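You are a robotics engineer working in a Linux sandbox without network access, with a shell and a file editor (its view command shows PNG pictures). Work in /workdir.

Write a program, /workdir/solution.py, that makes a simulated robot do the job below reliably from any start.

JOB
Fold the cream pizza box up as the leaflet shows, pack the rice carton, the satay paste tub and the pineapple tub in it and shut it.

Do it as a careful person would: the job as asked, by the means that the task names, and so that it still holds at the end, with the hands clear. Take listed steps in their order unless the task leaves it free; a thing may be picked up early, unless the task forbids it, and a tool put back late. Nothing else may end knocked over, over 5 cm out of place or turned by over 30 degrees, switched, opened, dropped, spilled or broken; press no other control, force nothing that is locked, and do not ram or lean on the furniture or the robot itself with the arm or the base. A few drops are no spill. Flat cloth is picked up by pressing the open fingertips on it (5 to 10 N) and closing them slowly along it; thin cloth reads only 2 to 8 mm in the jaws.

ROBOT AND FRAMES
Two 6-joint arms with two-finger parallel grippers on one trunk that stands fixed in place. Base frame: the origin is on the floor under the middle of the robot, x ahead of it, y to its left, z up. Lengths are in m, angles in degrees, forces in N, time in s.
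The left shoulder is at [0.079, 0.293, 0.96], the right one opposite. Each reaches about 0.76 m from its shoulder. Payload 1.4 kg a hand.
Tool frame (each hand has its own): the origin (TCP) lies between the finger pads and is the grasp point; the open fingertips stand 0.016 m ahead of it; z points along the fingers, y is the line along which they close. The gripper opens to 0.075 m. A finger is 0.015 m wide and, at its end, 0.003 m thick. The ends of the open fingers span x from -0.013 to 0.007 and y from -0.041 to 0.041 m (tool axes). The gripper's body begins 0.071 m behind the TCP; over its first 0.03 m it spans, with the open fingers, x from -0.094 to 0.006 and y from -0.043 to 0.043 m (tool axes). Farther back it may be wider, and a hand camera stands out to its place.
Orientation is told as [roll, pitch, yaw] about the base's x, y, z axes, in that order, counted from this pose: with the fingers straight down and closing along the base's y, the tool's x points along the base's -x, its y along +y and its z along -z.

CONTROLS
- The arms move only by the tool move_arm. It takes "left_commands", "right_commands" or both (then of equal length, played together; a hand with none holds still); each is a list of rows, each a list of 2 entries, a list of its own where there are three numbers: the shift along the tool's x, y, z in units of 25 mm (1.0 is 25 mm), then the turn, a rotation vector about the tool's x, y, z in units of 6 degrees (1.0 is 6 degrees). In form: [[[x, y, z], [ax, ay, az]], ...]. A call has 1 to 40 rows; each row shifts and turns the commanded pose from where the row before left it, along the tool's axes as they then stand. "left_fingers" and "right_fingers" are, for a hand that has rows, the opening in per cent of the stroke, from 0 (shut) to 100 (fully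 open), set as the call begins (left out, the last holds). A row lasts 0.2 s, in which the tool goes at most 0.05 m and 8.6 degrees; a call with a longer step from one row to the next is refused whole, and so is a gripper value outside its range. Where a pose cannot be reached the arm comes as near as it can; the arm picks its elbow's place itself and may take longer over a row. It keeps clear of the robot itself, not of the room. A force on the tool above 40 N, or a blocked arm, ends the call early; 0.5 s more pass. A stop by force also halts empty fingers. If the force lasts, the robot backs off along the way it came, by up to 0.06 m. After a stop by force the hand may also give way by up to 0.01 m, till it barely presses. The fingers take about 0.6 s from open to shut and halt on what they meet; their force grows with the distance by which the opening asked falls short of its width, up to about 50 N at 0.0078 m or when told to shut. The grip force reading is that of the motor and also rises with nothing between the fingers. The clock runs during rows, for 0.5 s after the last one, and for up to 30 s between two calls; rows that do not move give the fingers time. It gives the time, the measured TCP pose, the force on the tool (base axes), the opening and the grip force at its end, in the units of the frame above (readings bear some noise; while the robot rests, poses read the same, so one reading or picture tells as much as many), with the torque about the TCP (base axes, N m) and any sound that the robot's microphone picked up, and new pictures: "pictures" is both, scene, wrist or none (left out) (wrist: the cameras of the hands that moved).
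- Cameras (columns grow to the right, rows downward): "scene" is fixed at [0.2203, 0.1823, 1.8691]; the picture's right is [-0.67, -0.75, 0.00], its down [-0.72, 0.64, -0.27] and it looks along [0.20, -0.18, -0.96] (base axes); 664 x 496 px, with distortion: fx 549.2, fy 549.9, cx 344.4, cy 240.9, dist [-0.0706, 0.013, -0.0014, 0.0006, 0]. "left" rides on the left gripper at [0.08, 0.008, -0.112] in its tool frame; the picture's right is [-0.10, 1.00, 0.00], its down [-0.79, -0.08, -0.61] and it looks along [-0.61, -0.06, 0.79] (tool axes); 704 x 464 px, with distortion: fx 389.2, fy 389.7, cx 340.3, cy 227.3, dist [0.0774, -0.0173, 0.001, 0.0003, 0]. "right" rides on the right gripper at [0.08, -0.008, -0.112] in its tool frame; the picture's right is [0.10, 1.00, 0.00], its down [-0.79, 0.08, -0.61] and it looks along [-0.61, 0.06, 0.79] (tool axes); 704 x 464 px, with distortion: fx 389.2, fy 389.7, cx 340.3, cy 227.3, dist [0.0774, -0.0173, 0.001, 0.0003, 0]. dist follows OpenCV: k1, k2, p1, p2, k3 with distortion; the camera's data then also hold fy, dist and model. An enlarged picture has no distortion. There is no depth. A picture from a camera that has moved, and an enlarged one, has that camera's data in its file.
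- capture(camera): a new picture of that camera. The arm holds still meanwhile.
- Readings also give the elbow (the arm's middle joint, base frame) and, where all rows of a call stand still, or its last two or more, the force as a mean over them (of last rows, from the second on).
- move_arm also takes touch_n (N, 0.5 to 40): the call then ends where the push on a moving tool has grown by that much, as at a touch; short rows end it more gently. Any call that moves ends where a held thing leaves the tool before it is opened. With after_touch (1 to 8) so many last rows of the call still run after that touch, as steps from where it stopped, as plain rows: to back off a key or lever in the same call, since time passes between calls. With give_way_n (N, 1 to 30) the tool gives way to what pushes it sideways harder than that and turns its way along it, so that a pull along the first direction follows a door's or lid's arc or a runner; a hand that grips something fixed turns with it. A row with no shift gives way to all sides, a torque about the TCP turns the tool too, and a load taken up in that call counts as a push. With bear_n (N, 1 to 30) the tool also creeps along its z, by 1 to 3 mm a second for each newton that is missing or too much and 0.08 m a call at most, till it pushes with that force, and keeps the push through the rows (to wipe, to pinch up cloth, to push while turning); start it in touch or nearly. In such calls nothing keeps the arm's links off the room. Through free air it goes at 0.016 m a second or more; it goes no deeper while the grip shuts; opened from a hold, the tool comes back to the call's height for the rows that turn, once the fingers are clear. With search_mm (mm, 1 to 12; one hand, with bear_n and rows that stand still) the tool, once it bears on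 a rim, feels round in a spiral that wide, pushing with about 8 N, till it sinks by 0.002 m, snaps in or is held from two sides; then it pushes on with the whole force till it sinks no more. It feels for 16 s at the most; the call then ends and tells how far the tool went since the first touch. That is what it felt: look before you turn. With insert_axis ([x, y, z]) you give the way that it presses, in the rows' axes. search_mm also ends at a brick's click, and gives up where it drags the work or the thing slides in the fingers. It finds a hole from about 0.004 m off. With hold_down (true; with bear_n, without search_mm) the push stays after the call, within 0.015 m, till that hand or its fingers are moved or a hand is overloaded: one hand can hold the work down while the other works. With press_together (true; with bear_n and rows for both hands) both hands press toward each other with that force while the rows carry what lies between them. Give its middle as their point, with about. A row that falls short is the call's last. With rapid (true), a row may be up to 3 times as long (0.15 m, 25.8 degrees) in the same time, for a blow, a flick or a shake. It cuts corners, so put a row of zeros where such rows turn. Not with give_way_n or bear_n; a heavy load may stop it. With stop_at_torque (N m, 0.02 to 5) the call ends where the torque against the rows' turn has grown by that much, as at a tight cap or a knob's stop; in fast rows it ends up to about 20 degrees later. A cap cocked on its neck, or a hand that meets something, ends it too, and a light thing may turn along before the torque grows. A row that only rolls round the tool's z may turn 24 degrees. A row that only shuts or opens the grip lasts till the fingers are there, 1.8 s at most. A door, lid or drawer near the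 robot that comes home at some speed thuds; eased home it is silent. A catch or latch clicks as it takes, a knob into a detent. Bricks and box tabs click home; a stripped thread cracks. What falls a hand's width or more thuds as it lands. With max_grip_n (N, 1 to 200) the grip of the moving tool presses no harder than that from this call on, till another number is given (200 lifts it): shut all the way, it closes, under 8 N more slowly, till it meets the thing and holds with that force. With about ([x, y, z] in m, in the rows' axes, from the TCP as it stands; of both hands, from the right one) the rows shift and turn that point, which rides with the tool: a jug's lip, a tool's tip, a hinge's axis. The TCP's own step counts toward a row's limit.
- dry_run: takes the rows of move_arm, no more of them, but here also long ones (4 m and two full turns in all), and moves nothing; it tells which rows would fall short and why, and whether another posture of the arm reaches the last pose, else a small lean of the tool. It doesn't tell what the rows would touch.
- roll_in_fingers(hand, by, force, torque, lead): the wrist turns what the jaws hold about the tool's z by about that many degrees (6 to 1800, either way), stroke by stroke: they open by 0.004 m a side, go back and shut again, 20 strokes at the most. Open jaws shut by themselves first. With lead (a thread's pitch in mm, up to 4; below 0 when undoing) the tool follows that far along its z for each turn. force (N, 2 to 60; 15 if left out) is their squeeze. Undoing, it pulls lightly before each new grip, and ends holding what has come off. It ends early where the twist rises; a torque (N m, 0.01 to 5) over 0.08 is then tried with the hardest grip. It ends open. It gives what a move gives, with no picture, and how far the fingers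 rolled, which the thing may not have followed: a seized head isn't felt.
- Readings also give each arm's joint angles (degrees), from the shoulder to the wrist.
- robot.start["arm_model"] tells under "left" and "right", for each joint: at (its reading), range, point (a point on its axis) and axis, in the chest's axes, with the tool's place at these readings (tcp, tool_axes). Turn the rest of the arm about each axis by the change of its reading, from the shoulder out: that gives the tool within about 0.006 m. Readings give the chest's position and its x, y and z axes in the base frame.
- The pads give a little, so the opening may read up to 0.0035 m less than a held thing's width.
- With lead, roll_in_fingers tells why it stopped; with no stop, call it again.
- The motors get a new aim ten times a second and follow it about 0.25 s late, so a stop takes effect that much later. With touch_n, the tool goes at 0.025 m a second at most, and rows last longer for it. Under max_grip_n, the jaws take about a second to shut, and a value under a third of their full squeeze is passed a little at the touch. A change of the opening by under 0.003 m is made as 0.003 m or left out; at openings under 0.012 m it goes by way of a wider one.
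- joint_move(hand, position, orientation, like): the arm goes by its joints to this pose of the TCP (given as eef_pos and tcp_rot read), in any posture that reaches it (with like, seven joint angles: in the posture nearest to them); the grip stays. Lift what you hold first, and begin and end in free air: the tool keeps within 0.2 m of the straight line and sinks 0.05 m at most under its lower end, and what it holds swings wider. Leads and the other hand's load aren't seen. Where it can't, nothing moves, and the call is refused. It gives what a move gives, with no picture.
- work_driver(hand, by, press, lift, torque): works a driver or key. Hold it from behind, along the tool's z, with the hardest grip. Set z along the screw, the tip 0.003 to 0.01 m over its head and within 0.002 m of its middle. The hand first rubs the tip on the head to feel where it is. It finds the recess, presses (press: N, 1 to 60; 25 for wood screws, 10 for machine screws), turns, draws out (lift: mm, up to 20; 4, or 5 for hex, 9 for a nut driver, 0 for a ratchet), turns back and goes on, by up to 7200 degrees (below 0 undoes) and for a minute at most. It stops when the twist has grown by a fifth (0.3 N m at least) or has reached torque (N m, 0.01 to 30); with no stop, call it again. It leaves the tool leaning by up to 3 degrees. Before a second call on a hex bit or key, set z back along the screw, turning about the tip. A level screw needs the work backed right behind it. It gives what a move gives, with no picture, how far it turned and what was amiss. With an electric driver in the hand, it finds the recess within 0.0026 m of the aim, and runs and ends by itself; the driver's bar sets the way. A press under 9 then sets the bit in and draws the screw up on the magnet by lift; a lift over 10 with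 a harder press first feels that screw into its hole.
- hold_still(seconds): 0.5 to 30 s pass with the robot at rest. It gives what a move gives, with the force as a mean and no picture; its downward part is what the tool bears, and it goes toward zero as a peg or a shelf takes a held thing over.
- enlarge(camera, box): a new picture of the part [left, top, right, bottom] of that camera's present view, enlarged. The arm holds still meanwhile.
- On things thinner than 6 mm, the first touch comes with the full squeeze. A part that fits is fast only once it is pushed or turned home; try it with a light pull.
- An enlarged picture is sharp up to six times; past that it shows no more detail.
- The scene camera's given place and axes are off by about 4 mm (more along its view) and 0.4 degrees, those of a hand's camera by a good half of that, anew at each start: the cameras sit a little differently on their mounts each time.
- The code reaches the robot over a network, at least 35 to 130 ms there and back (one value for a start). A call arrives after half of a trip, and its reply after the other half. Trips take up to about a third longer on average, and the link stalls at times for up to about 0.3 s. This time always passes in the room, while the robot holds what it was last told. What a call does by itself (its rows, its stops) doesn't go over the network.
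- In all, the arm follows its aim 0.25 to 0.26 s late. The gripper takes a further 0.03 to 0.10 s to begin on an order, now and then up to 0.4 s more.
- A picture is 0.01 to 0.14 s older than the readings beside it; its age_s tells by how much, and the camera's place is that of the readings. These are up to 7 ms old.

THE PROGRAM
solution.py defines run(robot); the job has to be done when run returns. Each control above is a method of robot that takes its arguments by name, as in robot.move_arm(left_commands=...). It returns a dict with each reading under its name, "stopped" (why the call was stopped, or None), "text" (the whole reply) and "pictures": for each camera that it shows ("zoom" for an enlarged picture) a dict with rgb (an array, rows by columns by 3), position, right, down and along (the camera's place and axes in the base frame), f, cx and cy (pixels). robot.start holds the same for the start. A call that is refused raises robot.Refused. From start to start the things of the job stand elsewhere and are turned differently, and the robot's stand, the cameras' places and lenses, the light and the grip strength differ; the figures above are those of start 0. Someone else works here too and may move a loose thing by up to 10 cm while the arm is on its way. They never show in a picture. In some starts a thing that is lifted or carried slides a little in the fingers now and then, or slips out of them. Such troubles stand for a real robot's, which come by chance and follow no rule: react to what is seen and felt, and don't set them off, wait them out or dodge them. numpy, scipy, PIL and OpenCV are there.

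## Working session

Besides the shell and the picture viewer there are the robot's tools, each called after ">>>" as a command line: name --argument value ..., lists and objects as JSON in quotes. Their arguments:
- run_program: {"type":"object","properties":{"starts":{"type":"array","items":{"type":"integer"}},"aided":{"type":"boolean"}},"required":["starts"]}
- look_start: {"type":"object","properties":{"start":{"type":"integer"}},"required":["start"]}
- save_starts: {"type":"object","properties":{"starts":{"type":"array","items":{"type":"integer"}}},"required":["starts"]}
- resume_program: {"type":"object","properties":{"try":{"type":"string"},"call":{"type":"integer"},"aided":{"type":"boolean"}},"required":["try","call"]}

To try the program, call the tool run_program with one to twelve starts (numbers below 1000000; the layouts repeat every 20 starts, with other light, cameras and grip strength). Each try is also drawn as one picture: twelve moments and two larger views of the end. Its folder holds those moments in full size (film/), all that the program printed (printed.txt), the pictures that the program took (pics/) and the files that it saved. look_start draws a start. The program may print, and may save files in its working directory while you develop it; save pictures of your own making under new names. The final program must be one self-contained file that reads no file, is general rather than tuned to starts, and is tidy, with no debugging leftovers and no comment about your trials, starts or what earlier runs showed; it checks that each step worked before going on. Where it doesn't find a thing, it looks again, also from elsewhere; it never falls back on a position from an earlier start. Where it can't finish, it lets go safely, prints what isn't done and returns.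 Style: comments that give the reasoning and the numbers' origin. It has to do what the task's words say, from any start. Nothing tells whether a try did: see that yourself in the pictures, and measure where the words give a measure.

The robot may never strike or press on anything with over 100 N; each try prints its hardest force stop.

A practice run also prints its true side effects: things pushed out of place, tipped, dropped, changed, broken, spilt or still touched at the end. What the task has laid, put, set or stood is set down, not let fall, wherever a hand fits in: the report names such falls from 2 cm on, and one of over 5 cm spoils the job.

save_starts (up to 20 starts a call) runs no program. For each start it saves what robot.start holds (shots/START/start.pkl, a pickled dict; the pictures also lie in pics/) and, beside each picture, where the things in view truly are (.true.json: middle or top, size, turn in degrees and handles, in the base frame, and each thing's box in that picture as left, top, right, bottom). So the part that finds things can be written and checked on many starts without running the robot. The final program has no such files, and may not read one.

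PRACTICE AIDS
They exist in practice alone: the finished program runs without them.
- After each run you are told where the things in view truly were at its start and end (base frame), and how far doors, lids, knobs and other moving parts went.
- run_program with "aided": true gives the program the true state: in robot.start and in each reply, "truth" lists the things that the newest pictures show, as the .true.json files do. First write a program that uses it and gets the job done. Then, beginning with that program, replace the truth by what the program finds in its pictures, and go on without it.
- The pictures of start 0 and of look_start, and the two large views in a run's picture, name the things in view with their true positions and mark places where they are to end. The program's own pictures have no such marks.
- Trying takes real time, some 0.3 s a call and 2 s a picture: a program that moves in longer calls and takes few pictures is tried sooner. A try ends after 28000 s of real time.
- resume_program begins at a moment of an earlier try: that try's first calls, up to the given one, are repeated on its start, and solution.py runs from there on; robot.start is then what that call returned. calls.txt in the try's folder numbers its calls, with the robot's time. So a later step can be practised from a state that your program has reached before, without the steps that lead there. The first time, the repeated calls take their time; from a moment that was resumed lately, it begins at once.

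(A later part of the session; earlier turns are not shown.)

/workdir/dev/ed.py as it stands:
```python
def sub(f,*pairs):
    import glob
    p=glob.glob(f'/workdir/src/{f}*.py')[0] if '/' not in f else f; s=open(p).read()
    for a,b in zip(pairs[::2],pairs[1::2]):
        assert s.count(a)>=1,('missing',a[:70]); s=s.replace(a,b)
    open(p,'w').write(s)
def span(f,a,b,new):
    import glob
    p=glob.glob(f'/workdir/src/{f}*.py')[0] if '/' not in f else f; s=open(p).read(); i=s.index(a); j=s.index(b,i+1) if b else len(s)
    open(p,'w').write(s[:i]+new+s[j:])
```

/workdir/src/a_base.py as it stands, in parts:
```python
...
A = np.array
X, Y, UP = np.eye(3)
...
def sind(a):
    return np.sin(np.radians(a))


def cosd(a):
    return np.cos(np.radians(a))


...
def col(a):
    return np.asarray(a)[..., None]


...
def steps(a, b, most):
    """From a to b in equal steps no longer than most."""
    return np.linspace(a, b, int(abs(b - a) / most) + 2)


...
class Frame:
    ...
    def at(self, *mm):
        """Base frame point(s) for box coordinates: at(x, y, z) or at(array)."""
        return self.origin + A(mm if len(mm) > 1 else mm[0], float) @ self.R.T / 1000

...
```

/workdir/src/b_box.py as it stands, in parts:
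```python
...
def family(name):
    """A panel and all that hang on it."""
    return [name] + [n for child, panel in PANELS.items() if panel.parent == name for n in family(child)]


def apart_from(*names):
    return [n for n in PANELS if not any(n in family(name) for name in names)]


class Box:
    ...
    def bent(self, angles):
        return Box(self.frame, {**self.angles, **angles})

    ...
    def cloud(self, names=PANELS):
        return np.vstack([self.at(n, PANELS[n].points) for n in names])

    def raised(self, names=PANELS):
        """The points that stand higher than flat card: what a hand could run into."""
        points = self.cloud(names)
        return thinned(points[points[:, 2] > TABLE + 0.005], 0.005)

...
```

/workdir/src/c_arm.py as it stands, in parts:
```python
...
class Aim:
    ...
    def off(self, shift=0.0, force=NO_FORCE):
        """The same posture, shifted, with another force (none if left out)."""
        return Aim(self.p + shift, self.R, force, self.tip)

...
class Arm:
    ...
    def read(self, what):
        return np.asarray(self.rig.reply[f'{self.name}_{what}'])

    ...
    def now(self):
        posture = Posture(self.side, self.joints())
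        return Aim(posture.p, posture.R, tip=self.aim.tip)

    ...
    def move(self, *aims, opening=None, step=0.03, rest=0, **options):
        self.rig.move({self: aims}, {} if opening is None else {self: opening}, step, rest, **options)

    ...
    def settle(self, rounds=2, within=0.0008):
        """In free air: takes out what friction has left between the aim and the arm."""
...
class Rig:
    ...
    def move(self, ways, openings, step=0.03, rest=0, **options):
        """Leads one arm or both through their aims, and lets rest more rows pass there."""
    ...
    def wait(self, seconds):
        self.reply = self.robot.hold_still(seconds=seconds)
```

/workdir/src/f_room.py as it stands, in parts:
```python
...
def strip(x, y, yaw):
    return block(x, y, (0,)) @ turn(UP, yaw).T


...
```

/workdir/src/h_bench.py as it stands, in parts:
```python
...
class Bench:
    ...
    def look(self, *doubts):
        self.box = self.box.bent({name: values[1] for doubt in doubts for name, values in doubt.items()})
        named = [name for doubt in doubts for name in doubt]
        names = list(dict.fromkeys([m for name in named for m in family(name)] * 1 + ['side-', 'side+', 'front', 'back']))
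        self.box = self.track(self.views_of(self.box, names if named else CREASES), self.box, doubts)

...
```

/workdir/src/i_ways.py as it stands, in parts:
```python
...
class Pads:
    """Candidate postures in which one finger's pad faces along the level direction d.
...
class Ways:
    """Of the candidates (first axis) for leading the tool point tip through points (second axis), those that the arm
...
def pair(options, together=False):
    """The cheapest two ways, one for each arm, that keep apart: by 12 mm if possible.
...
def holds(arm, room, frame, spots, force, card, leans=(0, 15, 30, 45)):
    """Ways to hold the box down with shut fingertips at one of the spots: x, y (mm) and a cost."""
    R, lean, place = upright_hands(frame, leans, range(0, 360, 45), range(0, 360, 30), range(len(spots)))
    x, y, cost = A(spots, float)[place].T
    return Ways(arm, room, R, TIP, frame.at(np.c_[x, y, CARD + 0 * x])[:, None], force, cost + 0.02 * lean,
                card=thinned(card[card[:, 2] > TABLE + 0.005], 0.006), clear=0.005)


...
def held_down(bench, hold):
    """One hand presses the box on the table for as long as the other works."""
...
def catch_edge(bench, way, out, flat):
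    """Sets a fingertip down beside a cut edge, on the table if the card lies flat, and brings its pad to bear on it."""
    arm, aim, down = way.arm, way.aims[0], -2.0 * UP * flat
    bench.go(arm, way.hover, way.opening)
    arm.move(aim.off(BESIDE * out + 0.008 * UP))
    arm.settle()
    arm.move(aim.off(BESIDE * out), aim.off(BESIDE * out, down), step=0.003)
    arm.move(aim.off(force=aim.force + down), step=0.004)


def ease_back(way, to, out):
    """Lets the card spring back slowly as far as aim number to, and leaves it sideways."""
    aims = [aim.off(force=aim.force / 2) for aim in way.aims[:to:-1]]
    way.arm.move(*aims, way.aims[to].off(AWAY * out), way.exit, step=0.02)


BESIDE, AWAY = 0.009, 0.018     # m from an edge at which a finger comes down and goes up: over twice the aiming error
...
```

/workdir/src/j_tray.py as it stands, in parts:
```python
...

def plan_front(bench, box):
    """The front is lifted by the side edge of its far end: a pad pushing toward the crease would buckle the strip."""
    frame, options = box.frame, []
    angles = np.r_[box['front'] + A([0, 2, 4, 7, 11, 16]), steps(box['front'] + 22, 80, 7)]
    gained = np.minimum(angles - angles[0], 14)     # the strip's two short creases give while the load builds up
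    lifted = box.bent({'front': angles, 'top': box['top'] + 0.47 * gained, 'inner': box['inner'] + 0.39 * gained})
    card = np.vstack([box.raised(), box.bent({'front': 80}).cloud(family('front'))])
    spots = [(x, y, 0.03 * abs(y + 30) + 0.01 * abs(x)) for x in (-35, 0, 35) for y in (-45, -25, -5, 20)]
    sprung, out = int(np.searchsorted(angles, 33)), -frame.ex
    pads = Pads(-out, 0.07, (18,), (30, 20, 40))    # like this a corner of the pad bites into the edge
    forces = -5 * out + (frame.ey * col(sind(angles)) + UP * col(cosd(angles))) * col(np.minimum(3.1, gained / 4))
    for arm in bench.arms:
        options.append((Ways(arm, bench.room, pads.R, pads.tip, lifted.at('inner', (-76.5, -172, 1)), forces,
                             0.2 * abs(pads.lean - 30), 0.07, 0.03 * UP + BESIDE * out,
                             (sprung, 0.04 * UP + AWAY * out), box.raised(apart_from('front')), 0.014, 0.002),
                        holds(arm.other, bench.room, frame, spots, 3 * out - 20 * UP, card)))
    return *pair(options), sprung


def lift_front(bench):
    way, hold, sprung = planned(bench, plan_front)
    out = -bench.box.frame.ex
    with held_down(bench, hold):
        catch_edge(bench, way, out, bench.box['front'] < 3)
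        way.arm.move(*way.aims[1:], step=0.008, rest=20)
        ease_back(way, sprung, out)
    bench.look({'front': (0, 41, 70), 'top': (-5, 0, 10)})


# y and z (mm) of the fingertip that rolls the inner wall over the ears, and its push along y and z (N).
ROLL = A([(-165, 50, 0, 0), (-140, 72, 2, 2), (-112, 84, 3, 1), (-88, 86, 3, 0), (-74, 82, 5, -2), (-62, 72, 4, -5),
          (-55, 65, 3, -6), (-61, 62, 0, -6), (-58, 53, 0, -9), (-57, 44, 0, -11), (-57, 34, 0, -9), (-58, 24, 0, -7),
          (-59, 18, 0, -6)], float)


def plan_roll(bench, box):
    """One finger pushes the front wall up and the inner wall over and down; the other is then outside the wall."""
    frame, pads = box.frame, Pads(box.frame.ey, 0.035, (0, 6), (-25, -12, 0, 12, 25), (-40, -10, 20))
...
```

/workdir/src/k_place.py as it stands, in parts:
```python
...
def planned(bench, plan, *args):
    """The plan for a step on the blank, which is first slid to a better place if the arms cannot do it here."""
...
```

>>> resume_program --try "065_start0" --call 402 --aided true

```text
start 0: the program ran to its end; ended at 1004 s after 265 calls; force stops 0; side effects: none; picture: runs/070_start0/film.png
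truly, at the start (base frame, m): cream pizza box middle [0.525, 0.201, 0.742], turned 5.0 degrees; rice carton middle [0.539, -0.101, 0.764], turned -34.0 degrees; cream pizza box inside top [0.525, 0.203, 0.743], turned 5.0 degrees; satay paste tub middle [0.441, -0.244, 0.765], turned -34.0 degrees; pineapple tub middle [0.489, -0.174, 0.765], turned -34.0 degrees; cream pizza box left side middle [0.422, 0.191, 0.742], turned to -0.0 degrees (shut 90.0, open 0.0); cream pizza box left front ear middle [0.432, 0.08, 0.742], turned to 0.0 degrees (shut 90.0, open 0.0); cream pizza box left back ear middle [0.412, 0.3, 0.742], turned to -0.0 degrees (shut 90.0, open 0.0); cream pizza box front wall middle [0.535, 0.092, 0.742], turned to -0.0 degrees (shut 90.0, open 0.0); cream pizza box back wall middle [0.515, 0.31, 0.742], turned to -0.0 degrees (shut 90.0, open 0.0); cream pizza box wall top middle [0.538, 0.066, 0.742], turned to 0.0 degrees (shut 90.0, open 0.0); cream pizza box left lid wing middle [0.411, 0.408, 0.741], turned to 0.0 degrees (shut 90.0, open 0.0); cream pizza box inner wall middle [0.54, 0.041, 0.742], turned to 0.0 degrees (shut 90.0, open 0.0); cream pizza box lid middle [0.506, 0.413, 0.741], turned to 0.0 degrees (shut 90.0, open 0.0); cream pizza box right side middle [0.629, 0.211, 0.742], turned to -0.0 degrees (shut 90.0, open 0.0); cream pizza box right front ear middle [0.639, 0.099, 0.742], turned to 0.0 degrees (shut 90.0, open 0.0)
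truly, at the end (base frame, m): cream pizza box middle [0.418, 0.164, 0.741], turned 3.0 degrees; rice carton middle [0.539, -0.101, 0.764], turned -34.0 degrees; cream pizza box inside top [0.418, 0.165, 0.743], turned 3.0 degrees; satay paste tub middle [0.441, -0.244, 0.765], turned -34.0 degrees; pineapple tub middle [0.489, -0.174, 0.765], turned -34.0 degrees; cream pizza box left side middle [0.334, 0.159, 0.764], turned to 81.8 degrees (shut 90.0, open 0.0); cream pizza box left front ear middle [0.367, 0.076, 0.768], turned to 87.5 degrees (shut 90.0, open 0.0); cream pizza box inner wall middle [0.427, 0.003, 0.742], turned to 0.5 degrees (shut 90.0, open 0.0); cream pizza box wall top middle [0.426, 0.029, 0.742], turned to 0.4 degrees (shut 90.0, open 0.0); cream pizza box front wall middle [0.424, 0.054, 0.742], turned to 0.0 degrees (shut 90.0, open 0.0); cream pizza box left back ear middle [0.354, 0.244, 0.767], turned to 88.7 degrees (shut 90.0, open 0.0); cream pizza box right front ear middle [0.483, 0.082, 0.771], turned to 86.9 degrees (shut 90.0, open 0.0); cream pizza box right side middle [0.506, 0.168, 0.763], turned to 75.0 degrees (shut 90.0, open 0.0); cream pizza box back wall middle [0.412, 0.273, 0.742], turned to 1.3 degrees (shut 90.0, open 0.0); rice kit board middle [0.489, -0.174, 0.744], turned -34.0 degrees; cream pizza box lid middle [0.407, 0.376, 0.742], turned to -1.4 degrees (shut 90.0, open 0.0)
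truly, parts that move: cream pizza box left side turns from 90 (shut) to 0 (open) degrees: -0 at the start, -0 to 81.9 on the way, 81.8 at the end; cream pizza box left front ear turns from 90 (shut) to 0 (open) degrees: 0 at the start, 0 to 87.8 on the way, 87.5 at the end; cream pizza box left back ear turns from 90 (shut) to 0 (open) degrees: -0 at the start, -0 to 89.1 on the way, 88.7 at the end; cream pizza box front wall turns from 90 (shut) to 0 (open) degrees: -0 at the start, -1 to 13.2 on the way, 0 at the end; cream pizza box back wall turns from 90 (shut) to 0 (open) degrees: -0 at the start, -0 to 1.3 on the way, 1.3 at the end; cream pizza box wall top turns from 90 (shut) to 0 (open) degrees: 0 at the start, -0.1 to 7.2 on the way, 0.4 at the end; cream pizza box left lid wing turns from 90 (shut) to 0 (open) degrees: 0 at the start, 0 to 1.2 on the way, 0.8 at the end; cream pizza box inner wall turns from 90 (shut) to 0 (open) degrees: 0 at the start, -0.1 to 6.1 on the way, 0.5 at the end
folding the front: stopped in row 11 (right hand): the arm was blocked (hand on something outside); the commanded pose is now the measured one
folding the front: stopped in row 11 (right hand): the arm was blocked (hand on something outside); the commanded pose is now the measured one
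```

```bash
cd /workdir; grep "^\[.*\] *[.(!]" runs/070_start0/log.txt | cut -c1-130 | sed 's/  */ /g'
```

```text
[424 630] . (18, 30, 5, -172, 0, 0) [10.7, 10.7, 10.8, 10.9] [ -73. -171. 30.] [-3. -2. -1.] -7.6
[433 645] !! folding the front: stopped in row 11 (right hand): the arm was blocked (hand on something outside); the commanded pos
[467 696] . (14, 30, 5, -172, 0, 0) [12.2, 12.3, 12.4, 12.5] [ -73. -169. 31.] [-5. -2. -1.] -5.1
[482 718] . (14, 42, 5, -172, 0, 0) [13.1, 13.1, 13.1, 13.1] [ -71. -170. 33.] [-5. -3. -1.] -4.4
[496 740] . (18, 42, 5, -172, 0, 0) [12.5, 12.5, 12.4, 12.4] [ -72. -169. 32.] [-4. -3. -1.] -4.0
[512 762] . (22, 30, 5, -172, 0, 0) [11.5, 11.5, 11.5, 11.5] [ -72. -172. 31.] [-4. -3. -1.] -3.6
[528 785] . (10, 42, 5, -172, 0, 0) [13.1, 13.1, 13.1, 13.2] [ -73. -169. 32.] [-4. -2. -2.] -3.4
[530 788] (18, 15, 5, -172, 0, 0) no
[544 808] . (18, 30, 5, -177, 0, 0) [12.6, 12.6, 12.6, 12.6] [ -72. -174. 35.] [-4. -2. -1.] -2.9
[559 831] . (18, 30, 5, -172, 20, 0) [12.6, 12.6, 12.6, 12.6] [ -72. -170. 32.] [-3. -2. -1.] -2.5
[569 846] . (18, 30, 5, -172, -20, 0) [0.0] [ -36. -144. 61.] [ 0. 0. -1.] -2.3
[581 866] . (18, 0, 5, -172, 25, 0) [10.5, 0.1] [ -75. -170. 30.] [-4. -2. -2.] -1.8
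[583 869] (18, 0, 5, -172, -25, 0) no
[590 879] . (10, 15, 5, -172, 30, 0) [0.5] [ -40. -144. 46.] [-1. -3. -0.] -1.8
[592 882] (10, 15, 5, -172, -30, 0) no
[605 906] . (18, 30, 5, -172, 0, 1) [12.7, 12.7, 12.7, 12.8] [ -72. -169. 32.] [-3. -3. -1.] -1.5
[621 929] . (18, 30, 6.5, -172, 0, 1) [12.5, 12.5, 12.6, 12.7] [ -67. -172. 33.] [-4. -3. -1.] 0.4
[630 945] !! folding the front: stopped in row 11 (right hand): the arm was blocked (hand on something outside); the commanded pos
[664 999] . (18, 30, 5, -172, 0, 0) [13.0, 13.0, 13.0, 13.1] [ -73. -168. 33.] [-4. -3. -2.] 2.9
```

```bash
cd /workdir; python3 - <<'E'
exec(open('/workdir/dev/ed.py').read())
span('j_','def plan_front','# y and z (mm) of the fingertip that rolls','''def plan_front(bench, box):
    """The front is lifted by the side edge of its far end: a pad pushing toward the crease would buckle the strip.
    Flat card is caught with a corner of the pad; under card that stands up a little, the pad gets a better hold."""
    frame, options = box.frame, []
    angles = np.r_[box['front'] + A([0, 2, 4, 7, 11, 16]), steps(box['front'] + 22, 86, 7)]
    gained = np.minimum(angles - angles[0], 14)     # the strip's two short creases give while the load builds up
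    lifted = box.bent({'front': angles, 'top': box['top'] + 0.47 * gained, 'inner': box['inner'] + 0.39 * gained})
    card = np.vstack([box.raised(), box.bent({'front': 80}).cloud(family('front'))])
    spots = [(x, y, 0.03 * abs(y + 30) + 0.01 * abs(x)) for x in (-35, 0, 35) for y in (-45, -25, -5, 20)]
    sprung, out = int(np.searchsorted(angles, 33)), -frame.ex
    pads, deep = Pads(-out, 0.07, (16,), (33, 25, 41)), np.clip(85 * sind(box['front']), 0, 7)
    forces = -5 * out + (frame.ey * col(sind(angles)) + UP * col(cosd(angles))) * col(np.minimum(3.1, gained / 4))
    for arm in bench.arms:
        options.append((Ways(arm, bench.room, pads.R, pads.tip, lifted.at('inner', (0.3 * deep - 76.5, -174, 1 - deep)),
                             forces, 0.2 * abs(pads.lean - 33), 0.07, 0.03 * UP + (BESIDE + 0.0006 * deep) * out,
                             (sprung, 0.04 * UP + AWAY * out), box.raised(apart_from('front')), 0.014, 0.002),
                        holds(arm.other, bench.room, frame, spots, 3 * out - 20 * UP, card)))
    return *pair(options), sprung


def lift_front(bench):
    way, hold, sprung = planned(bench, plan_front)
    arm, out = way.arm, -bench.box.frame.ex
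    with held_down(bench, hold):
        catch_edge(bench, way, out, bench.box['front'] < 5)
        for first in range(1, len(way.aims), 3):    # slowly: the crease resists more when it is bent fast
            arm.move(*way.aims[first:first + 3], step=0.003)
            if (arm.aim.point - arm.now().point) @ out > 0.015:     # the edge has slipped off
                arm.move(arm.aim.off(0.03 * UP), way.exit, step=0.02)
                break
        else:
            bench.rig.wait(3)
            ease_back(way, sprung, out)
    bench.look({'front': (-2, 41, 70), 'top': (-5, 0, 10)})


''')
sub('i_','''    arm.move(aim.off(BESIDE * out + 0.008 * UP))
    arm.settle()
    arm.move(aim.off(BESIDE * out), aim.off(BESIDE * out, down), step=0.003)''','''    beside = out * ((way.hover.p - aim.p) @ out)
    arm.move(aim.off(beside + 0.008 * UP))
    arm.settle()
    arm.move(aim.off(beside), aim.off(beside, down), step=0.003)''')
E
cat > /tmp/x1.py <<'E'

def roll_front(bench): raise RuntimeError('stop')
E
dev/mk cheat=1 from=065_start0:402 film=lift_front extra=/tmp/x1.py
```

```text
2543 lines
```

>>> resume_program --try "065_start0" --call 402 --aided true

```text
start 0: the program ran to its end; ended at 777 s after 159 calls; force stops 0; side effects: none; picture: runs/071_start0/film.png
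truly, at the start (base frame, m): cream pizza box middle [0.525, 0.201, 0.742], turned 5.0 degrees; rice carton middle [0.539, -0.101, 0.764], turned -34.0 degrees; cream pizza box inside top [0.525, 0.203, 0.743], turned 5.0 degrees; satay paste tub middle [0.441, -0.244, 0.765], turned -34.0 degrees; pineapple tub middle [0.489, -0.174, 0.765], turned -34.0 degrees; cream pizza box left side middle [0.422, 0.191, 0.742], turned to -0.0 degrees (shut 90.0, open 0.0); cream pizza box left front ear middle [0.432, 0.08, 0.742], turned to 0.0 degrees (shut 90.0, open 0.0); cream pizza box left back ear middle [0.412, 0.3, 0.742], turned to -0.0 degrees (shut 90.0, open 0.0); cream pizza box front wall middle [0.535, 0.092, 0.742], turned to -0.0 degrees (shut 90.0, open 0.0); cream pizza box back wall middle [0.515, 0.31, 0.742], turned to -0.0 degrees (shut 90.0, open 0.0); cream pizza box wall top middle [0.538, 0.066, 0.742], turned to 0.0 degrees (shut 90.0, open 0.0); cream pizza box left lid wing middle [0.411, 0.408, 0.741], turned to 0.0 degrees (shut 90.0, open 0.0); cream pizza box inner wall middle [0.54, 0.041, 0.742], turned to 0.0 degrees (shut 90.0, open 0.0); cream pizza box lid middle [0.506, 0.413, 0.741], turned to 0.0 degrees (shut 90.0, open 0.0); cream pizza box right side middle [0.629, 0.211, 0.742], turned to -0.0 degrees (shut 90.0, open 0.0); cream pizza box right front ear middle [0.639, 0.099, 0.742], turned to 0.0 degrees (shut 90.0, open 0.0)
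truly, at the end (base frame, m): cream pizza box middle [0.418, 0.158, 0.741], turned -6.0 degrees; rice carton middle [0.539, -0.101, 0.764], turned -34.0 degrees; cream pizza box inside top [0.418, 0.159, 0.743], turned -6.0 degrees; satay paste tub middle [0.441, -0.244, 0.765], turned -34.0 degrees; pineapple tub middle [0.489, -0.174, 0.765], turned -34.0 degrees; cream pizza box left back ear middle [0.368, 0.247, 0.767], turned to 88.9 degrees (shut 90.0, open 0.0); cream pizza box left side middle [0.334, 0.167, 0.764], turned to 81.9 degrees (shut 90.0, open 0.0); cream pizza box back wall middle [0.43, 0.266, 0.742], turned to 1.2 degrees (shut 90.0, open 0.0); cream pizza box right back ear middle [0.489, 0.233, 0.77], turned to 92.0 degrees (shut 90.0, open 0.0); cream pizza box inner wall middle [0.403, 0.017, 0.791], turned to 1.0 degrees (shut 90.0, open 0.0); cream pizza box left front ear middle [0.353, 0.08, 0.768], turned to 87.9 degrees (shut 90.0, open 0.0); cream pizza box wall top middle [0.405, 0.036, 0.774], turned to 0.9 degrees (shut 90.0, open 0.0); cream pizza box left lid wing middle [0.347, 0.383, 0.742], turned to 1.0 degrees (shut 90.0, open 0.0); cream pizza box right side middle [0.505, 0.148, 0.763], turned to 75.1 degrees (shut 90.0, open 0.0); cream pizza box lid middle [0.441, 0.37, 0.742], turned to -1.4 degrees (shut 90.0, open 0.0); cream pizza box front wall middle [0.407, 0.055, 0.757], turned to 41.6 degrees (shut 90.0, open 0.0)
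truly, parts that move: cream pizza box left side turns from 90 (shut) to 0 (open) degrees: -0 at the start, -0 to 81.9 on the way, 81.9 at the end; cream pizza box left front ear turns from 90 (shut) to 0 (open) degrees: 0 at the start, 0 to 89 on the way, 87.9 at the end; cream pizza box left back ear turns from 90 (shut) to 0 (open) degrees: -0 at the start, -0 to 89.1 on the way, 88.9 at the end; cream pizza box front wall turns from 90 (shut) to 0 (open) degrees: -0 at the start, -0 to 87.2 on the way, 41.6 at the end; cream pizza box back wall turns from 90 (shut) to 0 (open) degrees: -0 at the start, -0 to 1.2 on the way, 1.2 at the end; cream pizza box wall top turns from 90 (shut) to 0 (open) degrees: 0 at the start, -0.4 to 8.1 on the way, 0.9 at the end; cream pizza box left lid wing turns from 90 (shut) to 0 (open) degrees: 0 at the start, 0 to 1.2 on the way, 1 at the end; cream pizza box inner wall turns from 90 (shut) to 0 (open) degrees: 0 at the start, -0.1 to 6.8 on the way, 1 at the end
```

```bash
cd /workdir; dev/lg 071 | grep -v "play l\|File" | sed -E 's/ s-.*//; s/\[0\.4[^]]*\]//' | cut -c1-130 | head -40
```

```text
===== 071_start0

[402 597] lift_front
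[416 612] . play r aim [-85. -173. 31.] now [-83. -171. 35.] F [-0. 0. 1.] 
[418 614] . play r aim [-85. -173. 9.] now [-86. -173. 11.] F [-2. -1. 0.] 
[422 618] . play r aim [-85. -174. 1.] now [-85. -173. 4.] F [-1. -3. 6.] 
[424 621] . play r aim [-76. -174. 1.] now [-75. -176. 4.] F [-7. -3. 7.] 
[426 624] . play r aim [-76. -172. 16.] now [-73. -175. 13.] F [-4. -2. -3.]  F4
[428 628] . play r aim [-77. -163. 41.] now [-73. -168. 38.] F [-4. -4. -1.]  F15 T8 I7
[430 631] . play r aim [-77. -146. 65.] now [-35. -120. 94.] F [1. 2. -0.]  F4
[432 632] . play r aim [-95. -152. 97.] now [-93. -150. 96.] F [1. 1. -1.]  F4
[436 637] . play r aim [39. -190. 130.] now [41. -189. 132.] F [-2. -2. -1.]  F4
[441 640] lift_front
[455 653] . play r aim [-86. -175. 31.] now [-85. -175. 32.] F [0. 1. -0.]  F4
[457 654] . play r aim [-86. -175. 9.] now [-84. -175. 13.] F [0. -1. 1.]  F4
[461 658] . play r aim [-86. -175. 1.] now [-87. -175. 4.] F [-1. -3. 6.]  F4
[463 661] . play r aim [-74. -176. 1.] now [-74. -179. 4.] F [-6. -2. 4.]  F4
[465 665] . play r aim [-74. -175. 16.] now [-72. -178. 12.] F [-5. -1. -2.]  F8
[467 669] . play r aim [-75. -166. 42.] now [-72. -169. 38.] F [-5. -3. -1.]  F22 T6 I5
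[469 672] . play r aim [-75. -147. 66.] now [-71. -147. 65.] F [-5. -3. 1.]  F44 T8 I6
[471 675] . play r aim [-76. -122. 83.] now [-41. -99. 109.] F [-2. -2. -0.]  F23
[473 677] . play r aim [-93. -155. 99.] now [-94. -155. 94.] F [1. 1. -0.]  F23
[477 682] . play r aim [-0. -227. 132.] now [0. -226. 135.] F [0. 2. 2.]  F23
[482 685] lift_front
[496 699] . play r aim [-88. -170. 59.] now [-85. -170. 62.] F [1. -1. 0.]  F23
[498 700] . play r aim [-88. -170. 37.] now [-85. -170. 39.] F [-0. -0. 0.]  F23
[501 702] . play r aim [-88. -170. 29.] now [-87. -169. 31.] F [0. 0. -0.]  F23
[503 705] . play r aim [-75. -169. 29.] now [-74. -169. 31.] F [-4. -1. -0.]  F21
[505 708] . play r aim [-75. -164. 43.] now [-73. -164. 42.] F [-4. -2. 0.]  F29
[507 712] . play r aim [-76. -147. 65.] now [-72. -137. 72.] F [-5. -1. -2.]  F54 T4 I3
[509 715] . play r aim [-76. -121. 82.] now [-45. -98. 109.] F [0. -1. -1.]  F27
[511 717] . play r aim [-94. -159. 90.] now [-97. -158. 89.] F [2. 2. 0.]  F27
[515 723] . play r aim [32. -165. 129.] now [32. -164. 132.] F [-4. -2. -1.]  F27
[520 726] lift_front
[533 739] . play r aim [-88. -168. 66.] now [-85. -166. 69.] F [1. 2. -0.]  F27
[535 740] . play r aim [-88. -168. 44.] now [-86. -167. 47.] F [-1. -0. 2.]  F27
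[539 743] . play r aim [-88. -168. 36.] now [-88. -167. 36.] F [-0. 0. 1.]  F27
[541 746] . play r aim [-74. -169. 36.] now [-73. -171. 34.] F [-3. -0. 0.]  F24
[543 750] . play r aim [-74. -162. 49.] now [-72. -164. 48.] F [-4. -1. 1.]  F34
[545 754] . play r aim [-75. -143. 69.] now [-73. -133. 75.] F [-5. -2. -1.]  F58 T4 I3
```

```bash
cd /workdir; ls; ls dev src; wc -l src/*.py; ls tries 2>/dev/null | tail -15
```

```text
__pycache__
bak
dev
pics
runs
shots
solution.py
src
start0
v
dev:
L.py
R.py
V.py
arm.py
at
base.py
call
caps.pkl
caps.py
chk.py
cmd.py
dump.py
e1.py
e10.py
e11.py
e12.py
e13.py
e14.py
e15.py
e16.py
e17.py
e18.py
e19.py
e2.py
e20.py
e21.py
e22.py
e23.py
e24.py
e25.py
e26.py
e27.py
e28.py
e29.py
e3.py
e30.py
e31.py
e4.py
e5.py
e6.py
e7.py
e8.py
e9.py
ed.py
exe.py
fake.py
hook.py
kin.py
lay.py
lg
lidp.py
mk
model.py
mont.py
mv.py
plan.py
pnp.py
rect.py
rect2.py
s1.py
top.py
vk.py
x_self.py
x_trunk.py

src:
a_base.py
b_box.py
c_arm.py
d_cam.py
e_cal.py
f_room.py
g_route.py
h_bench.py
i_ways.py
j_tray.py
k_place.py
l_lid.py
m_pack.py
n_run.py
   295 src/a_base.py
   147 src/b_box.py
   191 src/c_arm.py
   203 src/d_cam.py
    83 src/e_cal.py
   173 src/f_room.py
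    90 src/g_route.py
   222 src/h_bench.py
   155 src/i_ways.py
   213 src/j_tray.py
   123 src/k_place.py
   249 src/l_lid.py
   170 src/m_pack.py
    97 src/n_run.py
  2411 total
```

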